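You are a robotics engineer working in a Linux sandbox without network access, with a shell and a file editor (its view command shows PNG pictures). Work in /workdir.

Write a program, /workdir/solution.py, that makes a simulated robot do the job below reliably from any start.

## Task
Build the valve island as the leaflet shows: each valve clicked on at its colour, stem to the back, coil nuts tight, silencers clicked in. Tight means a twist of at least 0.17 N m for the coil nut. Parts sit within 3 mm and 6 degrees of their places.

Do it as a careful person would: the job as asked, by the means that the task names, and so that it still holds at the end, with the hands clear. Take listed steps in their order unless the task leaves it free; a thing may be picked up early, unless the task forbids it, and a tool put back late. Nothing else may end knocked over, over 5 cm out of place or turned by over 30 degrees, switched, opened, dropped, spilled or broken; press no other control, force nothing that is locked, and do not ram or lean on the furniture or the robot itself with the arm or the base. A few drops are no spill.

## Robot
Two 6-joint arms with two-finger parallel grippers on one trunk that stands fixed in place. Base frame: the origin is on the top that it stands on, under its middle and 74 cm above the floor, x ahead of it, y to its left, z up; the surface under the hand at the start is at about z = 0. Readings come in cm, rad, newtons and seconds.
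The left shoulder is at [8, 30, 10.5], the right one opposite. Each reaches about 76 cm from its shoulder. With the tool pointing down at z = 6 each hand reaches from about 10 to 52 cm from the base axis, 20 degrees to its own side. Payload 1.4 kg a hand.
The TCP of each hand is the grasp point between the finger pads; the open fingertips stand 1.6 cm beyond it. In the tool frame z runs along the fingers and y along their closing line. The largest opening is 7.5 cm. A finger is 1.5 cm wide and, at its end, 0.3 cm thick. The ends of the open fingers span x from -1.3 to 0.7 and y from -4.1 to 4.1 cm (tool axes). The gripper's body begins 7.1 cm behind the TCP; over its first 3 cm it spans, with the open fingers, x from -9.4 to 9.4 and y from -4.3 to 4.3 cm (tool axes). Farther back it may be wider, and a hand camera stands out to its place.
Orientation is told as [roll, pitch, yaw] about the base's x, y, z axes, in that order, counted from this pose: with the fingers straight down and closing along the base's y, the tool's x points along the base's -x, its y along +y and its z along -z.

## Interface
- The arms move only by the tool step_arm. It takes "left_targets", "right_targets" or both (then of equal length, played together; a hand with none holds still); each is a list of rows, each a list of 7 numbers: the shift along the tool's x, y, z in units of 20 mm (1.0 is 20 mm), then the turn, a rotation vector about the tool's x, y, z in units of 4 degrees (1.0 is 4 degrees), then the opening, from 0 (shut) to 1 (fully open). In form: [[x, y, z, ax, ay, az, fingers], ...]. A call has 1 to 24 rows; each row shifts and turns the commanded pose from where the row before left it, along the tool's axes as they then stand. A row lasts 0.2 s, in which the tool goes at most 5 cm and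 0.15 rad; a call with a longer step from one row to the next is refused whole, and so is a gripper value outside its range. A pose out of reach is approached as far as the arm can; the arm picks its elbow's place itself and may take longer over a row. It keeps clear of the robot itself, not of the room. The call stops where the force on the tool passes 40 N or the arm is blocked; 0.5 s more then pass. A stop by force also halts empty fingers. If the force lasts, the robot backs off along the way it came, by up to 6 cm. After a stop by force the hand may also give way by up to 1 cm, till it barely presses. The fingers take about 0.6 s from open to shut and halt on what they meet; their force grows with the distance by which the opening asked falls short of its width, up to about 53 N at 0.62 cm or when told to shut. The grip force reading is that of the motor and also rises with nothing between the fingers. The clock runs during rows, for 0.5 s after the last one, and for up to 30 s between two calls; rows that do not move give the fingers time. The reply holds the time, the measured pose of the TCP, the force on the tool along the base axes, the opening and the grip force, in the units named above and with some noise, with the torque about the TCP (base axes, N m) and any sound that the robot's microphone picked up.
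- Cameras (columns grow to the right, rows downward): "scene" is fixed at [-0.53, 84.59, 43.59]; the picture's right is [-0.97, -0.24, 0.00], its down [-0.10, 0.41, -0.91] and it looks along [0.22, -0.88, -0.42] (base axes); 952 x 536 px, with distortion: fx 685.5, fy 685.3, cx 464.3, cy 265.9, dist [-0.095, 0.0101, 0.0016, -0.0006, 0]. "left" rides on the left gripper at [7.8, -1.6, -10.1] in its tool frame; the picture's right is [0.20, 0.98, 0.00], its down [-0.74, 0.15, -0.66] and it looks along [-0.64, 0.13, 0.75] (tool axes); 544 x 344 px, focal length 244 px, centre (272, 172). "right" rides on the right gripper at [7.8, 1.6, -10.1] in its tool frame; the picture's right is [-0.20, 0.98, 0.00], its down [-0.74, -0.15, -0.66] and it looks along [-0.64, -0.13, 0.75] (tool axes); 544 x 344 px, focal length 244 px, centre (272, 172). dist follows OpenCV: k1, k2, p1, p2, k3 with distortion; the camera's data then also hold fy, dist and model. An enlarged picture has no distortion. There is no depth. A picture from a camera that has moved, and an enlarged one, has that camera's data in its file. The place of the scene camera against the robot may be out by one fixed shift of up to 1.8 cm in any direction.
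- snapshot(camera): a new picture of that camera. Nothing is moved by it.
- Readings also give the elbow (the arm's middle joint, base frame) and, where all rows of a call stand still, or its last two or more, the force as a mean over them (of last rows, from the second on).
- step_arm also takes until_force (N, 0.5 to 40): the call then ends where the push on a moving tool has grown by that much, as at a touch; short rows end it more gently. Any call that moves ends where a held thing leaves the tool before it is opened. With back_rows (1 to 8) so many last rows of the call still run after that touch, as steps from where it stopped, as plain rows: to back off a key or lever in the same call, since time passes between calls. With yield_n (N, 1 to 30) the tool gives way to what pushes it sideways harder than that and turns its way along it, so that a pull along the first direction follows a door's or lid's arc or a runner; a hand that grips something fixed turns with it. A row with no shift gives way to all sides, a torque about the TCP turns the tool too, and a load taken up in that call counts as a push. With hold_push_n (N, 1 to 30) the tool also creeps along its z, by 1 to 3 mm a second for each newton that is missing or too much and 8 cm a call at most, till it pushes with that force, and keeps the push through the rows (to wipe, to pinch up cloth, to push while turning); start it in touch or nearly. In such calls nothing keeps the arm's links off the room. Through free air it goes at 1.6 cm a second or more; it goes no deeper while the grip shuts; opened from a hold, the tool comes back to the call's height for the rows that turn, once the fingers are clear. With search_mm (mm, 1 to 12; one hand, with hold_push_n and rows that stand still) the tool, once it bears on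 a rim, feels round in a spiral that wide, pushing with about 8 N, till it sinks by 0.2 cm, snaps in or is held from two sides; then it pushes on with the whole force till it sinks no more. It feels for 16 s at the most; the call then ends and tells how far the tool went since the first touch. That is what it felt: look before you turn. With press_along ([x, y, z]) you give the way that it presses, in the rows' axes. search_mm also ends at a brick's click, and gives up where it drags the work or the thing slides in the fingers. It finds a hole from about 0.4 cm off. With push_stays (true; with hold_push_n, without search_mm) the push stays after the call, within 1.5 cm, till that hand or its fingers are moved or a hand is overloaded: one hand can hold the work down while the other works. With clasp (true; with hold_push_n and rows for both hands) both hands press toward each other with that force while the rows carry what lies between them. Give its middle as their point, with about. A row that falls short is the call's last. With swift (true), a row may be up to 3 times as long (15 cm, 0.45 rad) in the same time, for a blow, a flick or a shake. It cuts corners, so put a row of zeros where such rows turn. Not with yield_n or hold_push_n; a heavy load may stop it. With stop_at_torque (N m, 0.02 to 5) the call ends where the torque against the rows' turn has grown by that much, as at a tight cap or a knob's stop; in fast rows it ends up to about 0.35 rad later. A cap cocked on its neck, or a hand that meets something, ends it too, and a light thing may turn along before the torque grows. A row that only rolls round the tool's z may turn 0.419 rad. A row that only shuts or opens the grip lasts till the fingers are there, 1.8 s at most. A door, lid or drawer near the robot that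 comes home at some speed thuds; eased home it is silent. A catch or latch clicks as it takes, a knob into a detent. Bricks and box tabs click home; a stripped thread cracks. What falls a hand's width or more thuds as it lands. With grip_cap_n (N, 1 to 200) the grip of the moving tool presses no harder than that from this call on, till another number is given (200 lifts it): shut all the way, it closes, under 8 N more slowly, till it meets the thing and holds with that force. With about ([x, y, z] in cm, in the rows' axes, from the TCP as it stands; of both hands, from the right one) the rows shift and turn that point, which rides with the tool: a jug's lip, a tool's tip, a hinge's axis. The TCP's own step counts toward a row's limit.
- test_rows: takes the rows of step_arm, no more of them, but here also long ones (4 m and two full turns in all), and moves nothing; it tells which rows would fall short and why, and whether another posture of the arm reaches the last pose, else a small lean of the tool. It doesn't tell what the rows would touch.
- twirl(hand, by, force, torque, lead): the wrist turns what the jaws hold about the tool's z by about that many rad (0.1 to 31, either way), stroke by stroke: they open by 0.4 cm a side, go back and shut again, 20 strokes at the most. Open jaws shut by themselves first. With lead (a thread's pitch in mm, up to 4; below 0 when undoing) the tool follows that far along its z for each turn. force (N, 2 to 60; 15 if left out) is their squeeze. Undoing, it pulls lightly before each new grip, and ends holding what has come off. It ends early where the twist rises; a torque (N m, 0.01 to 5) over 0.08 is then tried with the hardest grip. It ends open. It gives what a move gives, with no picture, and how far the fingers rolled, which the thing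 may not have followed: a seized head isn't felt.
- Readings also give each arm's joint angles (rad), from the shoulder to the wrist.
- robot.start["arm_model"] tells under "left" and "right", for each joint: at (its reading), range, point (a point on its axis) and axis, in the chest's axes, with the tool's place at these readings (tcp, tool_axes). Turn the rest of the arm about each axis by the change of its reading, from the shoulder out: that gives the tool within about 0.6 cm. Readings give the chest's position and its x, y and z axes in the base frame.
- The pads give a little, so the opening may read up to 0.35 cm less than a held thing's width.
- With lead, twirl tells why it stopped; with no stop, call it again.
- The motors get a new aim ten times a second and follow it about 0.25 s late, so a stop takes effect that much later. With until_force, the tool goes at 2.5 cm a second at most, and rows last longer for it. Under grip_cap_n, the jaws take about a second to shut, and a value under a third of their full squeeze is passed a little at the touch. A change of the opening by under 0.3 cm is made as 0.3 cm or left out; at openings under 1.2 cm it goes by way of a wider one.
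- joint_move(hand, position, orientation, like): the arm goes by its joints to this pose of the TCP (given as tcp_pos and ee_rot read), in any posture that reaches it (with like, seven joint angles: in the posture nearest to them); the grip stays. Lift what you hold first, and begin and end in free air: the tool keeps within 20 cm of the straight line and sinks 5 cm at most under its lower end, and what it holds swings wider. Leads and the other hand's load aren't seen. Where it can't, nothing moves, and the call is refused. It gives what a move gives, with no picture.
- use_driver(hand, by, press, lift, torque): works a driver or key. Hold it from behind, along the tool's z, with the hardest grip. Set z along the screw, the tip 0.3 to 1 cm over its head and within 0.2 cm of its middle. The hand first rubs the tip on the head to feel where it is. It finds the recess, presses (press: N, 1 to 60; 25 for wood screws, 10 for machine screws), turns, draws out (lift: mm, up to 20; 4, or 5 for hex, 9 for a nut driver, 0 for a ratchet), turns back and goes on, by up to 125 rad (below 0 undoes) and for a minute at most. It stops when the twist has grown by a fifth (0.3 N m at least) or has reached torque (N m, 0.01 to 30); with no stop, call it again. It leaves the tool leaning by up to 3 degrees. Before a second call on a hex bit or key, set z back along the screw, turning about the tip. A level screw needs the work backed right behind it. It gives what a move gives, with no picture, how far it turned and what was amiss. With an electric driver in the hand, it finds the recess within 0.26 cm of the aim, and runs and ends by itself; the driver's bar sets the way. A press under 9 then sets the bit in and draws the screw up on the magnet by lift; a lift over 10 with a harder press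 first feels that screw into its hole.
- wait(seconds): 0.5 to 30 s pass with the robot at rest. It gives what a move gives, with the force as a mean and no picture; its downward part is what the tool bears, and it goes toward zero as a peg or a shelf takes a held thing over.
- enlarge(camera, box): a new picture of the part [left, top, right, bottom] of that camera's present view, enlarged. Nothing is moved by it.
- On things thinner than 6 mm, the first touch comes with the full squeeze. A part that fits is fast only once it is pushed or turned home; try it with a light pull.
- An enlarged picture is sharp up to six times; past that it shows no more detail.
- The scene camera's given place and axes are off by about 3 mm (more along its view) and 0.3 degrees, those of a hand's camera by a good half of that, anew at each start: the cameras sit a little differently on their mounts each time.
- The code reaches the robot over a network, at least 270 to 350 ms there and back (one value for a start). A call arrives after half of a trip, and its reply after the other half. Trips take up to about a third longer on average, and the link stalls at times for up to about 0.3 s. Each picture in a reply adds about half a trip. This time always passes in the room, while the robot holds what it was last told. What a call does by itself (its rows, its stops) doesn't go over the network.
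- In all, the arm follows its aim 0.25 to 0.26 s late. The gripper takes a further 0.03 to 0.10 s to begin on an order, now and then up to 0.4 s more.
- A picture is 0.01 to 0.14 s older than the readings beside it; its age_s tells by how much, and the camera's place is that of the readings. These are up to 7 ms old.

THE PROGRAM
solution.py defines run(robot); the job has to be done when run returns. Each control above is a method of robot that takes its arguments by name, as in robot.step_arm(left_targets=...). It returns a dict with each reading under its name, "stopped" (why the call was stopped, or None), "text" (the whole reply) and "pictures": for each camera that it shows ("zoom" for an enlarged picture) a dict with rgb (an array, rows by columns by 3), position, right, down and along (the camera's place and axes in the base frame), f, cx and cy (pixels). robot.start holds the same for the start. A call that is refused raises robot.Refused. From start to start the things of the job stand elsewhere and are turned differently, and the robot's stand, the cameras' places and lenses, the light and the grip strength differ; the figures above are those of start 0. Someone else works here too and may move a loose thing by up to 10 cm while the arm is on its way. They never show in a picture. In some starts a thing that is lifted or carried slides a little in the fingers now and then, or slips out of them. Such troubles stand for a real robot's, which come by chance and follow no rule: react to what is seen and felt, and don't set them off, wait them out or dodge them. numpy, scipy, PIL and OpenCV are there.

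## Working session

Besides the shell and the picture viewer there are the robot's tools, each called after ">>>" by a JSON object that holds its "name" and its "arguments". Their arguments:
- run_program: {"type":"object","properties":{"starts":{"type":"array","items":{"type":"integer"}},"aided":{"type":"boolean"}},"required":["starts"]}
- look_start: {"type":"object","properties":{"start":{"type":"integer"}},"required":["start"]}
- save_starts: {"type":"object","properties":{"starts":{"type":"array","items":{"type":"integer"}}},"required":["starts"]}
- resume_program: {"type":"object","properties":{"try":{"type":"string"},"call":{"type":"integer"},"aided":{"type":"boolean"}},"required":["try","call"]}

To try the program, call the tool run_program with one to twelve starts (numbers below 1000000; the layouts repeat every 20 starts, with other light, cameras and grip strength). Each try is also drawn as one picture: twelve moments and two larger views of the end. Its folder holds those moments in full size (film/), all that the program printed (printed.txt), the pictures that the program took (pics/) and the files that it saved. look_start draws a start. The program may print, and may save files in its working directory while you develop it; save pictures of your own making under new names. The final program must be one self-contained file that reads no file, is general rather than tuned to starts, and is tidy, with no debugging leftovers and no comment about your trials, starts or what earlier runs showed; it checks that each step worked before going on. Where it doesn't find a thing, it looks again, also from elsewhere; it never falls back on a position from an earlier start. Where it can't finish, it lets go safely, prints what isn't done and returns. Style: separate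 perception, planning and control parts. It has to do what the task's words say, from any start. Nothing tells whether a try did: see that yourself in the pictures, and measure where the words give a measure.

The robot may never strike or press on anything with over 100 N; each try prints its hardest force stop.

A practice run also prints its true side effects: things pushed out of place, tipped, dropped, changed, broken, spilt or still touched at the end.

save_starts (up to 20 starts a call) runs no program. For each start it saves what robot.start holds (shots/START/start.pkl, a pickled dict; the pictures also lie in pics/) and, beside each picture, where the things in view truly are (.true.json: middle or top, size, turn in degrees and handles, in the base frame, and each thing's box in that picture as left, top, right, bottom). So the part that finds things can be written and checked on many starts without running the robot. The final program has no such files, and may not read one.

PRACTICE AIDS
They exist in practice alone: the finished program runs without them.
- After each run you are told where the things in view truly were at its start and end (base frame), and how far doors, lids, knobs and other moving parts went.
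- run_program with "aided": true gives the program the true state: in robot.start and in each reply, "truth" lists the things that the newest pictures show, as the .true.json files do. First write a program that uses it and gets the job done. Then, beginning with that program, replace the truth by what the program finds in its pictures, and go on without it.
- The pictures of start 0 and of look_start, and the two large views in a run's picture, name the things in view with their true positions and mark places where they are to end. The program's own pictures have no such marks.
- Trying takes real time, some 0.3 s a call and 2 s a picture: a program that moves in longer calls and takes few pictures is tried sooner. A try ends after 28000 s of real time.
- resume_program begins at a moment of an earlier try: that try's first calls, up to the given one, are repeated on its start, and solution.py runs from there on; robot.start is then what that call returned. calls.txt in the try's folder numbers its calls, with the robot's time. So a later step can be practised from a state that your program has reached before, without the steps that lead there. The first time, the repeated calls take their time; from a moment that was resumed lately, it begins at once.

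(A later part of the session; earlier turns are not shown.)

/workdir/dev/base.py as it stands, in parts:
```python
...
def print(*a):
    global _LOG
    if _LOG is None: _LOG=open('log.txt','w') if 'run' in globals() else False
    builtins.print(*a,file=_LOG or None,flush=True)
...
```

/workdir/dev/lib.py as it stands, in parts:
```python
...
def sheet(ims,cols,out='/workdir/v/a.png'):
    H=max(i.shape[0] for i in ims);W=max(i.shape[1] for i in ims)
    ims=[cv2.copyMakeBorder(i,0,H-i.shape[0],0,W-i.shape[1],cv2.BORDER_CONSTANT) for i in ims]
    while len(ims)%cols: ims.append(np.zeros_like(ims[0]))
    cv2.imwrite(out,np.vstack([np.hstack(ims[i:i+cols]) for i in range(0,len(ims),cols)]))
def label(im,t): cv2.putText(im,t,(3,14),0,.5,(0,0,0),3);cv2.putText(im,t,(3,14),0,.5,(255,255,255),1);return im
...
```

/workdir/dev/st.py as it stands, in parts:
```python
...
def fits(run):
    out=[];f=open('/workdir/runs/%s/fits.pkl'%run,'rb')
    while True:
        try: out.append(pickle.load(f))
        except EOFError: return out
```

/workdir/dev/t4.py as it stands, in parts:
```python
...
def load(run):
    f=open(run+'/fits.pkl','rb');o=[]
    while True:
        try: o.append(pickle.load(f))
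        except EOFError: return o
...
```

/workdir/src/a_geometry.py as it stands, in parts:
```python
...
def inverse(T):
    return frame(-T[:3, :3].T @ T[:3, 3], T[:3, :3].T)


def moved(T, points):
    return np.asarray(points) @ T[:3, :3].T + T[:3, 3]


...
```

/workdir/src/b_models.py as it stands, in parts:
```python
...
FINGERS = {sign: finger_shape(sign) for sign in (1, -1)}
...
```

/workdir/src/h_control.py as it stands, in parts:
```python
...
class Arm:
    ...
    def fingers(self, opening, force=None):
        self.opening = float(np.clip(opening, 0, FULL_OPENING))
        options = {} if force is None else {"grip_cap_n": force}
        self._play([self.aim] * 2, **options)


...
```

View /workdir/v/a.png

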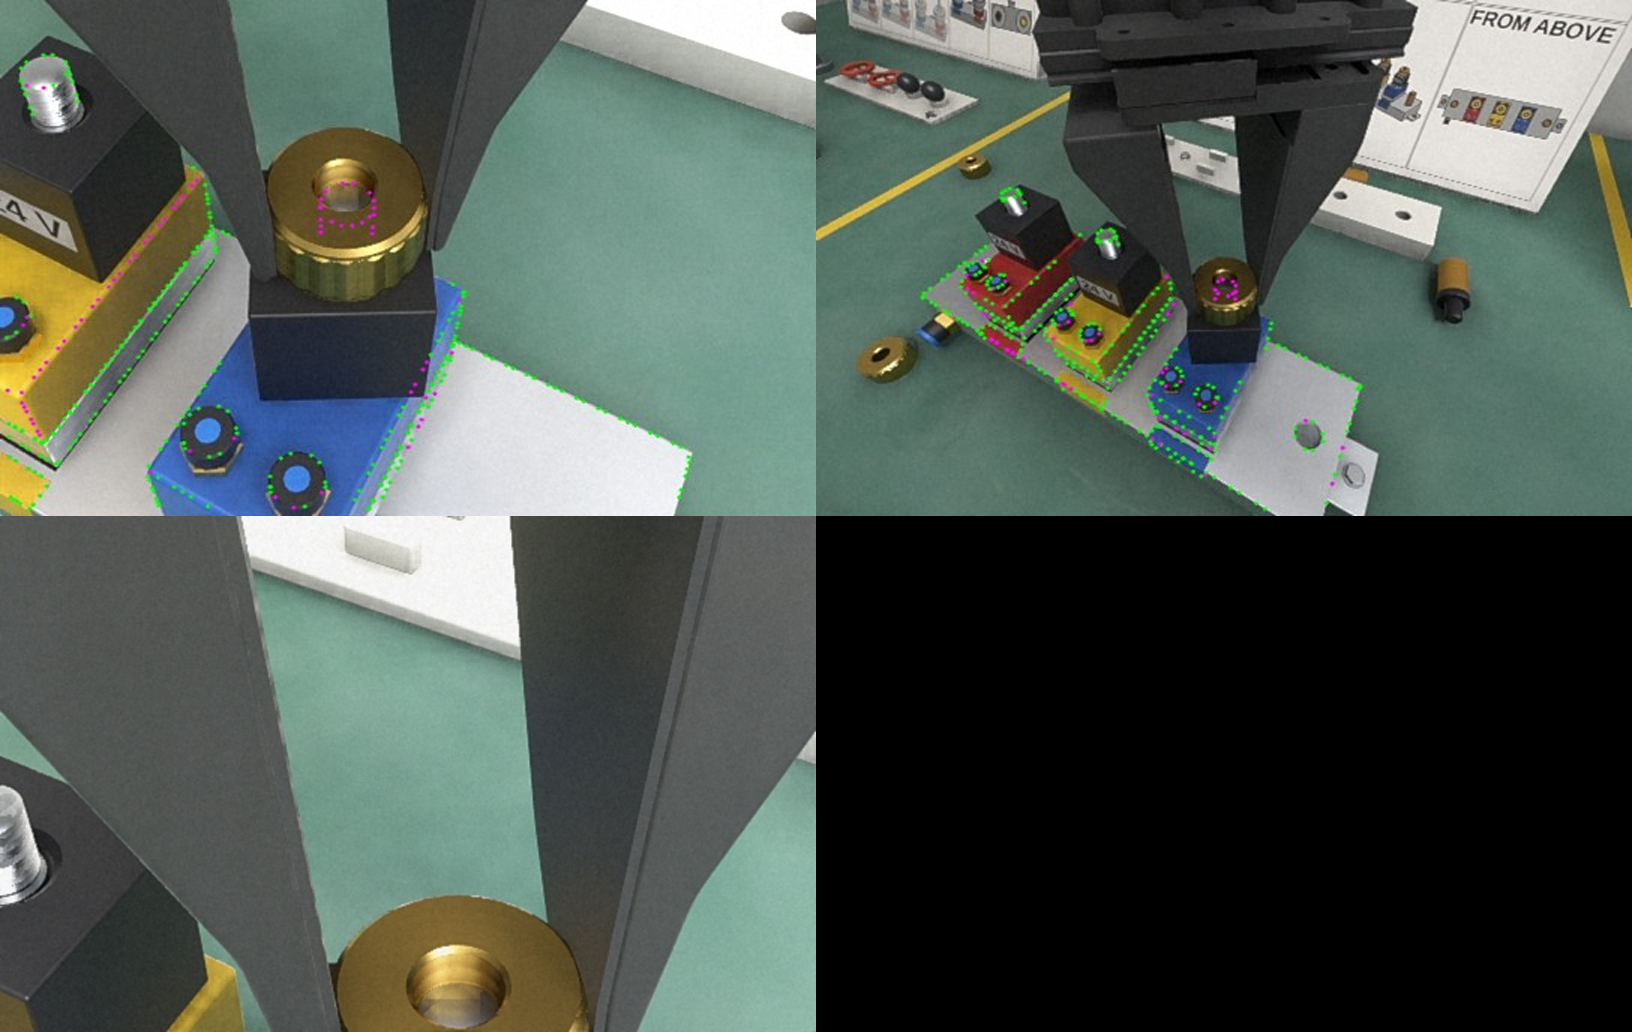

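```bash
cd /workdir/dev; cat st.py lib.py | head -60; cat > g20.py <<'E'
import glob,pickle,numpy as np
np.set_printoptions(precision=2,suppress=True,linewidth=170)
A=[]
for d in sorted(glob.glob('/workdir/runs/05[2-5]_*')):
    try: s=pickle.load(open(d+'/state_p9.pkl','rb'));s0=pickle.load(open(d+'/state_survey.pkl','rb'))
    except: continue
    for i,h in enumerate(('left','right')):
        x=s['cal']['state'][3+15*i:][:15];P=np.sqrt(s['cal']['covariance'].diagonal())[3+15*i:][:15];M=s['cal']['mounts'][h]
        x0=s0['cal']['state'][3+15*i:][:15]
        A.append(np.r_[M[:3,:3]@x[9:12],x[9:12],x[12:]*57])
        if '055' in d: print(d[-12:],h,'tool axes',M[:3,:3]@x[9:12],'(survey',M[:3,:3]@x0[9:12],') sd',P[9:12],'rot',x[12:]*57,P[12:]*57,M[:3,3])
A=np.array(A);print(A.mean(0),A.std(0))
E
python g20.py
```

```text
from lib import *
_l=open('/workdir/dev/logp.py').read()
DEV={}
exec(_l[_l.index('def load_state'):_l.index('def err(')].replace('Spy(robot)','robot'))
class R: start=None
def state(run,name):
    global STATE_DATA
    d=glob.glob('/workdir/runs/%s'%run)[0];STATE_DATA=open('%s/state_%s.pkl'%(d,name),'rb').read()
    w=resumed(R(),'')
    for p in w.scene.parts:
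        if p.mounted: p.pose=seat_pose(w.scene,p.kind,p.seat)
    return w
def fits(run):
    out=[];f=open('/workdir/runs/%s/fits.pkl'%run,'rb')
    while True:
        try: out.append(pickle.load(f))
        except EOFError: return out
import glob,os,pickle,sys,time,json
_src=''.join(open(f).read() for f in sorted(glob.glob('/workdir/src/[a-y]_*.py')))
def show(*a): pass
def log(*a): pass
def truth_of(*a): return ''
open('/tmp/core_src.py','w').write(_src)
exec(compile(_src,'/tmp/core_src.py','exec'))
np.set_printoptions(precision=3,suppress=True,linewidth=170)
def rpose(r,h):
    a=r[h+'_ee_rot'];return frame(r[h+'_tcp_pos'],rotation(Z*a[2])@rotation(Y*a[1])@rotation(X*a[0])@np.diag([-1.,1,-1]))
def rcam(p):
    U,_,V=np.linalg.svd(np.c_[p['right'],p['down'],p['along']]);return frame(p['position'],U@V)
def draw(view,fits,s=1,img=None,flip=True):
    im=np.clip(view.rgb*view.balance,0,255).astype(np.uint8)[:,:,::-1].copy() if img is None else img
    if s!=1 and img is None: im=cv2.resize(im,None,fx=s,fy=s,interpolation=cv2.INTER_CUBIC)
    for f in fits:
        e=f.edges
        if e is None: continue
        px=view.project(moved(inverse(e.camera)@f.pose,e.points));w=e.nearest(e.linearised(f.pose)[0],1.5)[1]
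        for p,k in zip(px,w): cv2.circle(im,(int((p[0]*s-.5)*16),int((p[1]*s-.5)*16)),12,(0,255,0) if k>.4 else (255,0,255),-1,cv2.LINE_AA,4)
    return im[::-1,::-1].copy() if flip else im
def sheet(ims,cols,out='/workdir/v/a.png'):
    H=max(i.shape[0] for i in ims);W=max(i.shape[1] for i in ims)
    ims=[cv2.copyMakeBorder(i,0,H-i.shape[0],0,W-i.shape[1],cv2.BORDER_CONSTANT) for i in ims]
    while len(ims)%cols: ims.append(np.zeros_like(ims[0]))
    cv2.imwrite(out,np.vstack([np.hstack(ims[i:i+cols]) for i in range(0,len(ims),cols)]))
def label(im,t): cv2.putText(im,t,(3,14),0,.5,(0,0,0),3);cv2.putText(im,t,(3,14),0,.5,(255,255,255),1);return im
def load_survey(path):
    d=pickle.load(open(path,'rb'))
    for s in d['shots']: s['pic']['rgb']=cv2.imdecode(s['pic']['rgb'],1)
    return d
055_start132 left tool axes [ 0.1   0.04 -0.11] (survey [-0.04 -0.04 -0.  ] ) sd [0.07 0.08 0.09] rot [-0.19 -0.22 -0.14] [0.16 0.17 0.18] [  7.66  -1.65 -10.14]
055_start132 right tool axes [-0.22 -0.23  0.06] (survey [-0.11 -0.11  0.03] ) sd [0.05 0.07 0.09] rot [-0.3   0.08  0.16] [0.1  0.14 0.16] [  7.7    1.55 -10.08]
055_start133 left tool axes [0.01 0.14 0.08] (survey [-0.06  0.07  0.05] ) sd [0.08 0.09 0.1 ] rot [-0.12 -0.01 -0.06] [0.16 0.17 0.18] [  7.7   -1.7  -10.18]
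055_start133 right tool axes [ 0.12 -0.06 -0.04] (survey [ 0.05  0.03 -0.01] ) sd [0.05 0.06 0.07] rot [-0.03  0.11  0.11] [0.08 0.14 0.15] [  7.67   1.57 -10.09]
055_start135 left tool axes [-0.19  0.09  0.3 ] (survey [-0.18  0.1   0.09] ) sd [0.06 0.08 0.08] rot [-0.12  0.12  0.03] [0.12 0.15 0.16] [  7.71  -1.51 -10.14]
055_start135 right tool axes [-0.11 -0.02  0.06] (survey [-0.01  0.04  0.01] ) sd [0.05 0.08 0.08] rot [ 0.13 -0.03 -0.  ] [0.1  0.14 0.16] [  7.75   1.66 -10.09]
055_start137 left tool axes [0.38 0.08 0.08] (survey [ 0.09 -0.05  0.01] ) sd [0.08 0.09 0.11] rot [-0.31  0.06  0.01] [0.16 0.17 0.18] [  7.66  -1.6  -10.15]
055_start137 right tool axes [0.08 0.02 0.11] (survey [0.06 0.01 0.04] ) sd [0.07 0.08 0.07] rot [-0.04  0.05  0.  ] [0.11 0.15 0.17] [  7.71   1.63 -10.09]
055_start138 left tool axes [ 0.29  0.09 -0.19] (survey [ 0.    0.01 -0.06] ) sd [0.07 0.07 0.09] rot [-0.41  0.05 -0.03] [0.14 0.16 0.17] [  7.85  -1.62 -10.14]
055_start138 right tool axes [ 0.09  0.11 -0.02] (survey [ 0.09  0.11 -0.02] ) sd [0.11 0.11 0.11] rot [0.09 0.05 0.07] [0.17 0.17 0.19] [  7.83   1.6  -10.08]
055_start139 left tool axes [ 0.16  0.25 -0.1 ] (survey [-0.05  0.06 -0.01] ) sd [0.07 0.08 0.08] rot [-0.32 -0.05 -0.17] [0.14 0.16 0.17] [  7.85  -1.55 -10.15]
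055_start139 right tool axes [-0.25  0.02  0.07] (survey [-0.22 -0.   -0.02] ) sd [0.06 0.09 0.07] rot [-0.04 -0.07 -0.1 ] [0.12 0.15 0.17] [  7.83   1.66 -10.08]
055_start140 left tool axes [-0.37  0.15  0.16] (survey [-0.25  0.17  0.03] ) sd [0.05 0.08 0.08] rot [-0.05  0.08 -0.01] [0.11 0.14 0.16] [  7.79  -1.53 -10.14]
055_start140 right tool axes [-0.12 -0.17 -0.05] (survey [-0.02  0.01  0.  ] ) sd [0.06 0.09 0.1 ] rot [0.01 0.11 0.13] [0.12 0.15 0.16] [  7.81   1.67 -10.08]
055_start141 left tool axes [ 0.03  0.14 -0.04] (survey [-0.03  0.07 -0.03] ) sd [0.05 0.07 0.08] rot [-0.11 -0.07 -0.01] [0.1  0.14 0.16] [  7.82  -1.66 -10.14]
055_start141 right tool axes [ 0.05 -0.1   0.06] (survey [ 0.01 -0.05  0.04] ) sd [0.09 0.13 0.13] rot [-0.06 -0.    0.06] [0.17 0.18 0.19] [  7.78   1.55 -10.11]
055_start142 left tool axes [ 0.09 -0.15  0.18] (survey [ 0.04 -0.06  0.02] ) sd [0.06 0.08 0.08] rot [ 0.07 -0.06  0.02] [0.11 0.15 0.16] [  7.87  -1.65 -10.16]
055_start142 right tool axes [ 0.42 -0.01 -0.18] (survey [ 0.1   0.15 -0.04] ) sd [0.1  0.12 0.1 ] rot [-0.18 -0.05 -0.07] [0.15 0.17 0.18] [  7.82   1.59 -10.08]
055_start143 left tool axes [ 0.16  0.28 -0.03] (survey [-0.11  0.09 -0.04] ) sd [0.09 0.08 0.1 ] rot [-0.27  0.06  0.02] [0.16 0.17 0.18] [  7.77  -1.7  -10.16]
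055_start143 right tool axes [-0.07 -0.06  0.11] (survey [-0.03 -0.01 -0.  ] ) sd [0.05 0.07 0.08] rot [-0.13 -0.   -0.01] [0.08 0.14 0.15] [  7.79   1.52 -10.05]
055_start144 left tool axes [ 0.15  0.06 -0.04] (survey [-0.03 -0.06 -0.02] ) sd [0.08 0.09 0.1 ] rot [-0.17 -0.05 -0.09] [0.16 0.16 0.18] [  7.63  -1.61 -10.18]
055_start144 right tool axes [0.04 0.13 0.  ] (survey [-0.05  0.15 -0.12] ) sd [0.05 0.08 0.06] rot [-0.23  0.07  0.01] [0.09 0.14 0.16] [  7.69   1.64 -10.1 ]
055_start151 left tool axes [-0.02  0.24 -0.  ] (survey [-0.05  0.06 -0.  ] ) sd [0.1  0.1  0.12] rot [-0.06  0.12  0.03] [0.18 0.18 0.18] [  7.7   -1.53 -10.14]
055_start151 right tool axes [0.37 0.11 0.14] (survey [ 0.13  0.06 -0.06] ) sd [0.05 0.08 0.08] rot [-0.32  0.06 -0.02] [0.08 0.14 0.15] [  7.7    1.66 -10.04]
[ 0.04  0.03  0.02  0.03 -0.03 -0.   -0.1   0.01  0.  ] [0.16 0.12 0.09 0.12 0.11 0.15 0.12 0.07 0.07]
```

```bash
cd /workdir/dev; ls ../shots | head -30 | tr '\n' ' '; ls ../runs/055_start151/pics | head -8; cat g11.py | head -30; cat > g21.py <<'E'
from st import *
ims=[]
for run in ('055_start151','055_start140'):
    F=fits(run);seen=set()
    for f in F:
        if f['name'] in ('gasket',) and f['n'] not in seen and f['width']>4 and len(seen)<2 or f['n'] in(86,) and f['n'] not in seen:
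            seen.add(f['n']);im=cv2.imdecode(f['pic']['rgb'],1)[:,:,::-1].copy();im=np.clip(255*(im/255.)**.6,0,255).astype(np.uint8);p=f['pic']
            for s in (1,-1):
                for c in FINGERS[s].solids[0].corners:
                    x=moved(inverse(f['camera'])@f['tool'],c+Y*s*f['width']/2);px=np.array([p['cx'],p['cy']])+p['f']*x[:2]/x[2]
                    cv2.circle(im,tuple(np.rint(px-.5).astype(int).tolist()),2,(0,0,255),-1)
            ims.append(label(im[::-1,::-1].copy(),'%s %d w %.1f'%(run,f['n'],f['width'])))
sheet(ims,3)
E
python g21.py
```

```text
0 1 10 11 12 13 14 15 16 17 18 19 2 3 4 5 6 7 8 9 000_left.json
000_left.png
000_right.json
000_right.png
000_scene.json
000_scene.png
006_left.json
006_left.png
# end-on silencer fits: overlay at the true grip
from rp import *
def log(*a): pass
import lib
class S(Shot):
    def __init__(s,f):
        p=dict(f['pic']);p['rgb']=cv2.imdecode(p['rgb'],1);s.view=View(p,f['balance']);s.f=f;s.width=f['width']
    camera=property(lambda s:s.f['camera']);tool=property(lambda s:s.f['tool'])
K={k.name:k for k in NEEDED}
CASES=[('053_start114',120,[-0.41,-0.02,0.66,1.9,13.76,1.38]),('053_start116',112,[-0.48,-0.01,0.21,3.21,12.48,2.31]),('052_start103',119,None),('053_start109',118,None),('052_start25',127,None),('052_start29',118,None),('053_start105',119,None),('052_start102',112,None),('051_start29',144,None)]
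def case(run,n,step):
    f=[f for f in fits(run) if f['n']==n and f['name']=='silencer'][0];s=S(f);w=state(run,'survey');sc=w.scene
    sc.parts=[Part(K[k],p,1) for k,p in f['parts'] if np.linalg.norm(p[:3,3]-f['pose'][:3,3])>2]
    g=inverse(f['tool'])@f['pose']
    if step: g=inverse(from_step(np.array(step)/(1,1,1,57,57,57)))@g
    part=Part(SILENCER,None,1);part.grip=g;sc.parts.append(part)
    return sc,s,part
def overlay(s,fit):
    view=s.view;im=np.clip(view.rgb*view.balance,0,255).astype(np.uint8)[:,:,::-1].copy();e=fit.edges
    px=view.project(moved(inverse(e.camera)@fit.pose,e.points));w=e.nearest(e.linearised(fit.pose)[0],1.5)[1]
    for p,k in zip(px,w): cv2.circle(im,(int((p[0]-.5)*16),int((p[1]-.5)*16)),14,(0,255,0) if k>.4 else (255,0,255),-1,cv2.LINE_AA,4)
    c=np.clip(px.mean(0).astype(int),(120,120),(544-120,344-120))
    return cv2.resize(im[c[1]-120:c[1]+120,c[0]-120:c[0]+120][::-1,::-1],(330,330))
if __name__=='__main__':
    ims=[]
    for c in CASES:
        sc,s,part=case(*c);grip=part.grip;lever=adjoint(inverse(grip));others=sc.surroundings(s,part);row=[]
        ray=unit(moved(s.tool@grip,SILENCER.body)-s.camera[:3,3])
        for shift,swing,turn in ((0.15,1.5,.8),(.4,7,1.5),(.9,16,3)):
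            doubt=lever@spread((shift,.12,shift),np.array([turn,swing,turn])*DEG)@lever.T
```

View /workdir/v/a.png

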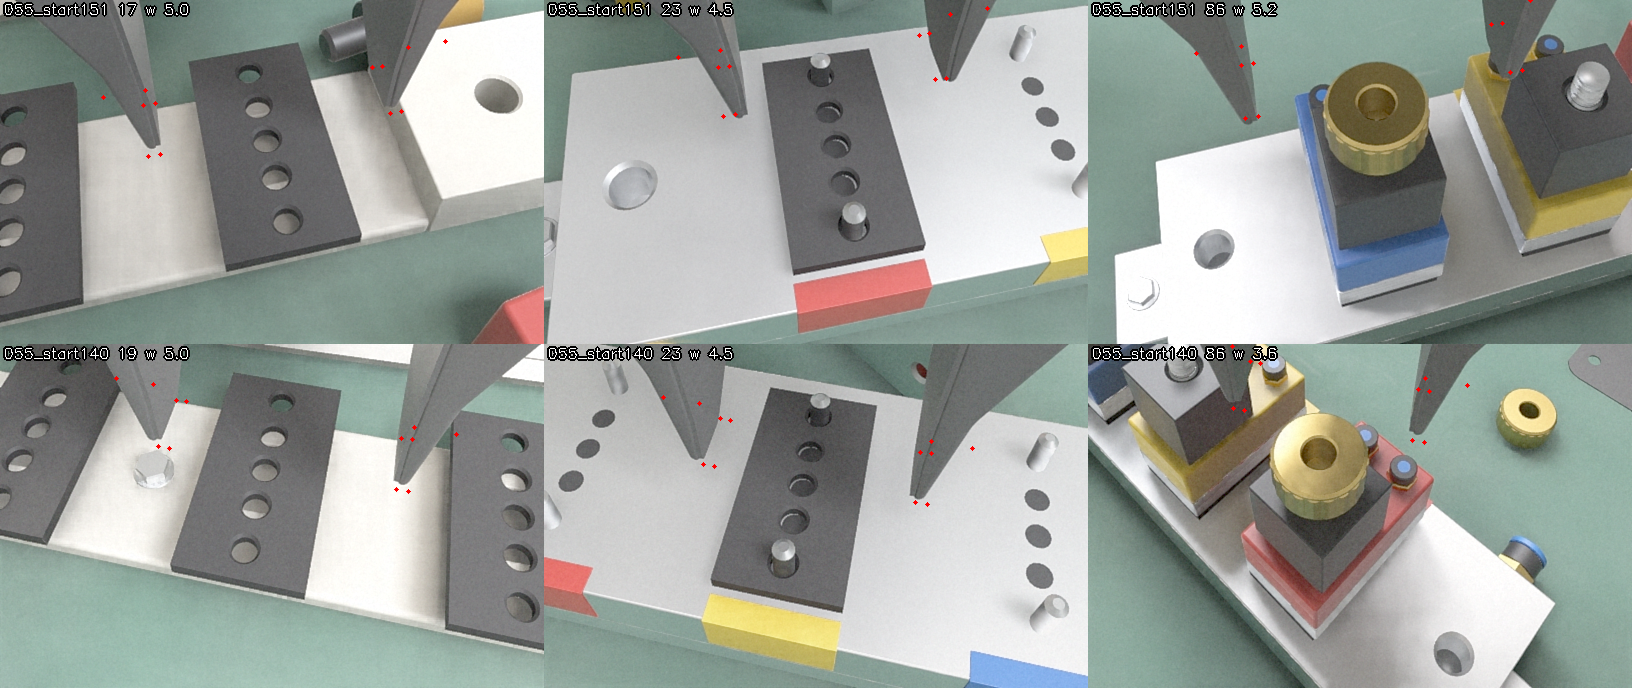

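```bash
cd /workdir; cat > solution.py <<'E'
import pickle,numpy as np,cv2
def run(robot):
    out=[]
    r=robot.start
    for w in (7.5,4.5,1.5):
        if w<7.5:
            r=robot.step_arm(left_targets=[[0,0,0,0,0,0,w/7.5]]*4,right_targets=[[0,0,0,0,0,0,w/7.5]]*4)
        for h in ('left','right'):
            for box in ([136,100,408,272],None):
                p=(robot.enlarge(camera=h,box=box)['pictures']['zoom'] if box else robot.snapshot(camera=h)['pictures'][h])
                out.append(dict(hand=h,asked=w,width=r[h+'_width'],zoom=bool(box),pic=dict(p,rgb=cv2.imencode('.png',p['rgb'])[1]),reply={k:v for k,v in r.items() if k.startswith(h)}))
    pickle.dump(out,open('fingers.pkl','wb'))
    print([o['width'] for o in out[::2]])
E
```

```text
(no output)
```

>>> {"name": "run_program", "arguments": {"starts": [151,140,142,137], "aided": true}}

```text
start 151: the program ran to its end; ended at 11 s after 14 calls; force stops 0; side effects: none; picture: runs/057_start151/film.png
truly, at the start (base frame, cm): black gasket middle [38.2, 8.8, 1.6], turned -90.0 degrees; solenoid coil middle [5.7, -14.1, 1.4], turned 161.0 degrees; black gasket middle [38.2, 2.8, 1.6], turned -90.0 degrees; solenoid coil middle [36.7, -24.1, 1.4], turned 107.0 degrees; black gasket middle [38.2, -3.2, 1.6], turned -90.0 degrees; solenoid coil middle [24.0, -21.1, 1.4], turned -95.0 degrees; red valve middle [30.3, -6.4, 1.6], turned 97.0 degrees; yellow valve middle [29.7, 10.4, 1.6], turned 100.0 degrees; coil nut middle [12.2, 9.9, 0.7], turned 90.0 degrees; blue valve middle [28.9, 1.6, 3.4], turned -73.0 degrees; silencer middle [41.8, -8.0, 0.9], turned -79.0 degrees; silencer middle [33.0, -18.7, 0.9], turned 6.0 degrees; valve ball middle [33.7, 36.0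, 2.1], turned -90.0 degrees; valve ball middle [33.7, 40.4, 2.1], turned -90.0 degrees; red gasket middle [33.7, 45.4, 1.6], turned -90.0 degrees; valve island leaflet middle [54.9, -3.1, 13.3], turned -89.0 degrees
truly, at the end (base frame, cm): black gasket middle [38.2, 8.8, 1.6], turned -90.0 degrees; solenoid coil middle [5.7, -14.1, 1.4], turned 161.0 degrees; black gasket middle [38.2, 2.8, 1.6], turned -90.0 degrees; solenoid coil middle [36.7, -24.1, 1.4], turned 107.0 degrees; black gasket middle [38.2, -3.2, 1.6], turned -90.0 degrees; solenoid coil middle [24.0, -21.1, 1.4], turned -95.0 degrees; red valve middle [30.3, -6.4, 1.6], turned 97.0 degrees; yellow valve middle [29.7, 10.4, 1.6], turned 100.0 degrees; coil nut middle [12.2, 9.9, 0.7], turned 90.0 degrees; blue valve middle [28.9, 1.6, 3.4], turned -73.0 degrees; silencer middle [41.8, -8.0, 0.9], turned -79.0 degrees; silencer middle [33.0, -18.7, 0.9], turned 6.0 degrees; valve ball middle [33.7, 36.0, 2.1], turned -90.0 degrees; valve ball middle [33.7, 40.4, 2.1], turned -90.0 degrees; red gasket middle [33.7, 45.4, 1.6], turned -90.0 degrees; valve island leaflet middle [54.9, -3.1, 13.3], turned -89.0 degrees
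[7.5, 7.5, 4.5, 4.5, 1.5, 1.5]

start 140: the program ran to its end; ended at 10 s after 14 calls; force stops 0; side effects: none; picture: runs/057_start140/film.png
truly, at the start (base frame, cm): black gasket middle [43.2, 23.8, 1.6], turned -90.0 degrees; solenoid coil middle [15.9, -12.4, 1.4], turned -139.0 degrees; black gasket middle [43.2, 17.8, 1.6], turned -90.0 degrees; solenoid coil middle [15.8, -4.1, 1.4], turned 40.0 degrees; black gasket middle [43.2, 11.8, 1.6], turned -90.0 degrees; solenoid coil middle [29.4, -5.6, 1.4], turned -143.0 degrees; red valve middle [33.6, 9.7, 1.6], turned -39.0 degrees; coil nut middle [17.9, 30.4, 0.7], turned 109.0 degrees; yellow valve middle [32.9, 33.0, 3.4], turned -93.0 degrees; coil nut middle [13.6, 20.4, 0.7], turned -145.0 degrees; blue valve middle [32.9, 25.1, 1.6], turned 129.0 degrees; coil nut middle [31.5, 40.2, 0.7], turned -71.0 degrees; silencer middle [43.2, 5.8, 2.9], turned -90.0 degrees; silencer middle [43.2, 0.8, 2.9], turned -90.0 degrees; baffle nut middle [20.7, -37.0, 9.4], turned -90.0 degrees; filter bowl middle [20.7, -37.0, 8.2], turned -90.0 degrees
truly, at the end (base frame, cm): black gasket middle [43.2, 23.8, 1.6], turned -90.0 degrees; solenoid coil middle [15.9, -12.4, 1.4], turned -139.0 degrees; black gasket middle [43.2, 17.8, 1.6], turned -90.0 degrees; solenoid coil middle [15.8, -4.1, 1.4], turned 40.0 degrees; black gasket middle [43.2, 11.8, 1.6], turned -90.0 degrees; solenoid coil middle [29.4, -5.6, 1.4], turned -143.0 degrees; red valve middle [33.6, 9.7, 1.6], turned -39.0 degrees; coil nut middle [17.9, 30.4, 0.7], turned 109.0 degrees; yellow valve middle [32.9, 33.0, 3.4], turned -93.0 degrees; coil nut middle [13.6, 20.4, 0.7], turned -145.0 degrees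; blue valve middle [32.9, 25.1, 1.6], turned 129.0 degrees; coil nut middle [31.5, 40.2, 0.7], turned -71.0 degrees; silencer middle [43.2, 5.8, 2.9], turned -90.0 degrees; silencer middle [43.2, 0.8, 2.9], turned -90.0 degrees; baffle nut middle [20.7, -37.0, 9.4], turned -90.0 degrees; filter bowl middle [20.7, -37.0, 8.2], turned -90.0 degrees
[7.5, 7.5, 4.5, 4.5, 1.5, 1.5]

start 142: the program ran to its end; ended at 10 s after 14 calls; force stops 0; side effects: none; picture: runs/057_start142/film.png
truly, at the start (base frame, cm): black gasket middle [48.2, 23.8, 1.6], turned -90.0 degrees; solenoid coil middle [25.2, -6.9, 1.4], turned -29.0 degrees; black gasket middle [48.2, 17.8, 1.6], turned -90.0 degrees; solenoid coil middle [35.1, -9.3, 1.4], turned 121.0 degrees; black gasket middle [48.2, 11.8, 1.6], turned -90.0 degrees; solenoid coil middle [36.9, -2.4, 1.4], turned -87.0 degrees; red valve middle [37.6, 11.9, 3.4], turned -87.0 degrees; coil nut middle [32.7, 36.0, 0.7], turned -151.0 degrees; yellow valve middle [39.2, 26.3, 3.4], turned -90.0 degrees; coil nut middle [19.6, 20.4, 0.7], turned 33.0 degrees; blue valve middle [41.6, 19.6, 1.6], turned 62.0 degrees; silencer middle [37.6, 3.4, 0.9], turned -90.0 degrees; silencer middle [43.8, 1.6, 0.9], turned -120.0 degrees; air filter leaflet middle [52.6, -39.0, 13.3], turned -90.0 degrees; baffle nut middle [25.7, -37.0, 9.4], turned -90.0 degrees; filter bowl middle [25.7, -37.0, 8.2], turned -90.0 degrees
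truly, at the end (base frame, cm): black gasket middle [48.2, 23.8, 1.6], turned -90.0 degrees; solenoid coil middle [25.2, -6.9, 1.4], turned -29.0 degrees; black gasket middle [48.2, 17.8, 1.6], turned -90.0 degrees; solenoid coil middle [35.1, -9.3, 1.4], turned 121.0 degrees; black gasket middle [48.2, 11.8, 1.6], turned -90.0 degrees; solenoid coil middle [36.9, -2.4, 1.4], turned -87.0 degrees; red valve middle [37.6, 11.9, 3.4], turned -87.0 degrees; coil nut middle [32.7, 36.0, 0.7], turned -151.0 degrees; yellow valve middle [39.2, 26.3, 3.4], turned -90.0 degrees; coil nut middle [19.6, 20.4, 0.7], turned 33.0 degrees; blue valve middle [41.6, 19.6, 1.6], turned 62.0 degrees; silencer middle [37.6, 3.4, 0.9], turned -90.0 degrees; silencer middle [43.8, 1.6, 0.9], turned -120.0 degrees; air filter leaflet middle [52.6, -39.0, 13.3], turned -90.0 degrees; baffle nut middle [25.7, -37.0, 9.4], turned -90.0 degrees; filter bowl middle [25.7, -37.0, 8.2], turned -90.0 degrees
[7.49, 7.49, 4.51, 4.51, 1.49, 1.49]

start 137: the program ran to its end; ended at 11 s after 14 calls; force stops 0; side effects: none; picture: runs/057_start137/film.png
truly, at the start (base frame, cm): black gasket middle [43.2, 13.8, 1.6], turned -90.0 degrees; solenoid coil middle [30.2, -19.6, 1.4], turned 27.0 degrees; black gasket middle [43.2, 7.8, 1.6], turned -90.0 degrees; solenoid coil middle [29.6, -25.4, 1.4], turned 66.0 degrees; black gasket middle [43.2, 1.8, 1.6], turned -90.0 degrees; solenoid coil middle [23.6, -19.1, 1.4], turned 31.0 degrees; red valve middle [32.2, 0.9, 1.6], turned 121.0 degrees; coil nut middle [18.3, 10.4, 0.7], turned 52.0 degrees; yellow valve middle [33.3, 20.7, 1.6], turned 28.0 degrees; coil nut middle [14.2, 22.1, 0.7], turned 54.0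 degrees; blue valve middle [30.8, 13.5, 3.4], turned -92.0 degrees; coil nut middle [23.5, 26.3, 0.7], turned -124.0 degrees; silencer middle [38.8, -6.4, 0.9], turned -111.0 degrees; silencer middle [42.2, -13.4, 0.9], turned -115.0 degrees; valve ball middle [38.7, 41.0, 2.1], turned -90.0 degrees; valve ball middle [38.7, 45.4, 2.1], turned -90.0 degrees
truly, at the end (base frame, cm): black gasket middle [43.2, 13.8, 1.6], turned -90.0 degrees; solenoid coil middle [30.2, -19.6, 1.4], turned 27.0 degrees; black gasket middle [43.2, 7.8, 1.6], turned -90.0 degrees; solenoid coil middle [29.6, -25.4, 1.4], turned 66.0 degrees; black gasket middle [43.2, 1.8, 1.6], turned -90.0 degrees; solenoid coil middle [23.6, -19.1, 1.4], turned 31.0 degrees; red valve middle [32.2, 0.9, 1.6], turned 121.0 degrees; coil nut middle [18.3, 10.4, 0.7], turned 52.0 degrees; yellow valve middle [33.3, 20.7, 1.6], turned 28.0 degrees; coil nut middle [14.2, 22.1, 0.7], turned 54.0 degrees; blue valve middle [30.8, 13.5, 3.4], turned -92.0 degrees; coil nut middle [23.5, 26.3, 0.7], turned -124.0 degrees; silencer middle [38.8, -6.4, 0.9], turned -111.0 degrees; silencer middle [42.2, -13.4, 0.9], turned -115.0 degrees; valve ball middle [38.7, 41.0, 2.1], turned -90.0 degrees; valve ball middle [38.7, 45.4, 2.1], turned -90.0 degrees
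[7.49, 7.49, 4.5, 4.5, 1.51, 1.51]
```

```bash
cd /workdir/dev; cat > g22.py <<'E'
from lib import *
ims=[]
D=pickle.load(open('/workdir/runs/057_start151/fingers.pkl','rb'))
for o in D:
    if o['zoom'] and o['asked']>2:
        im=cv2.imdecode(o['pic']['rgb'],1)[:,:,::-1];im=np.clip(255*(im/255.)**.55,0,255).astype(np.uint8)
        ims.append(cv2.resize(im[::-1,::-1],None,fx=1.5,fy=1.5,interpolation=cv2.INTER_CUBIC))
sheet(ims,2)
E
python g22.py
```

```text
(no output)
```

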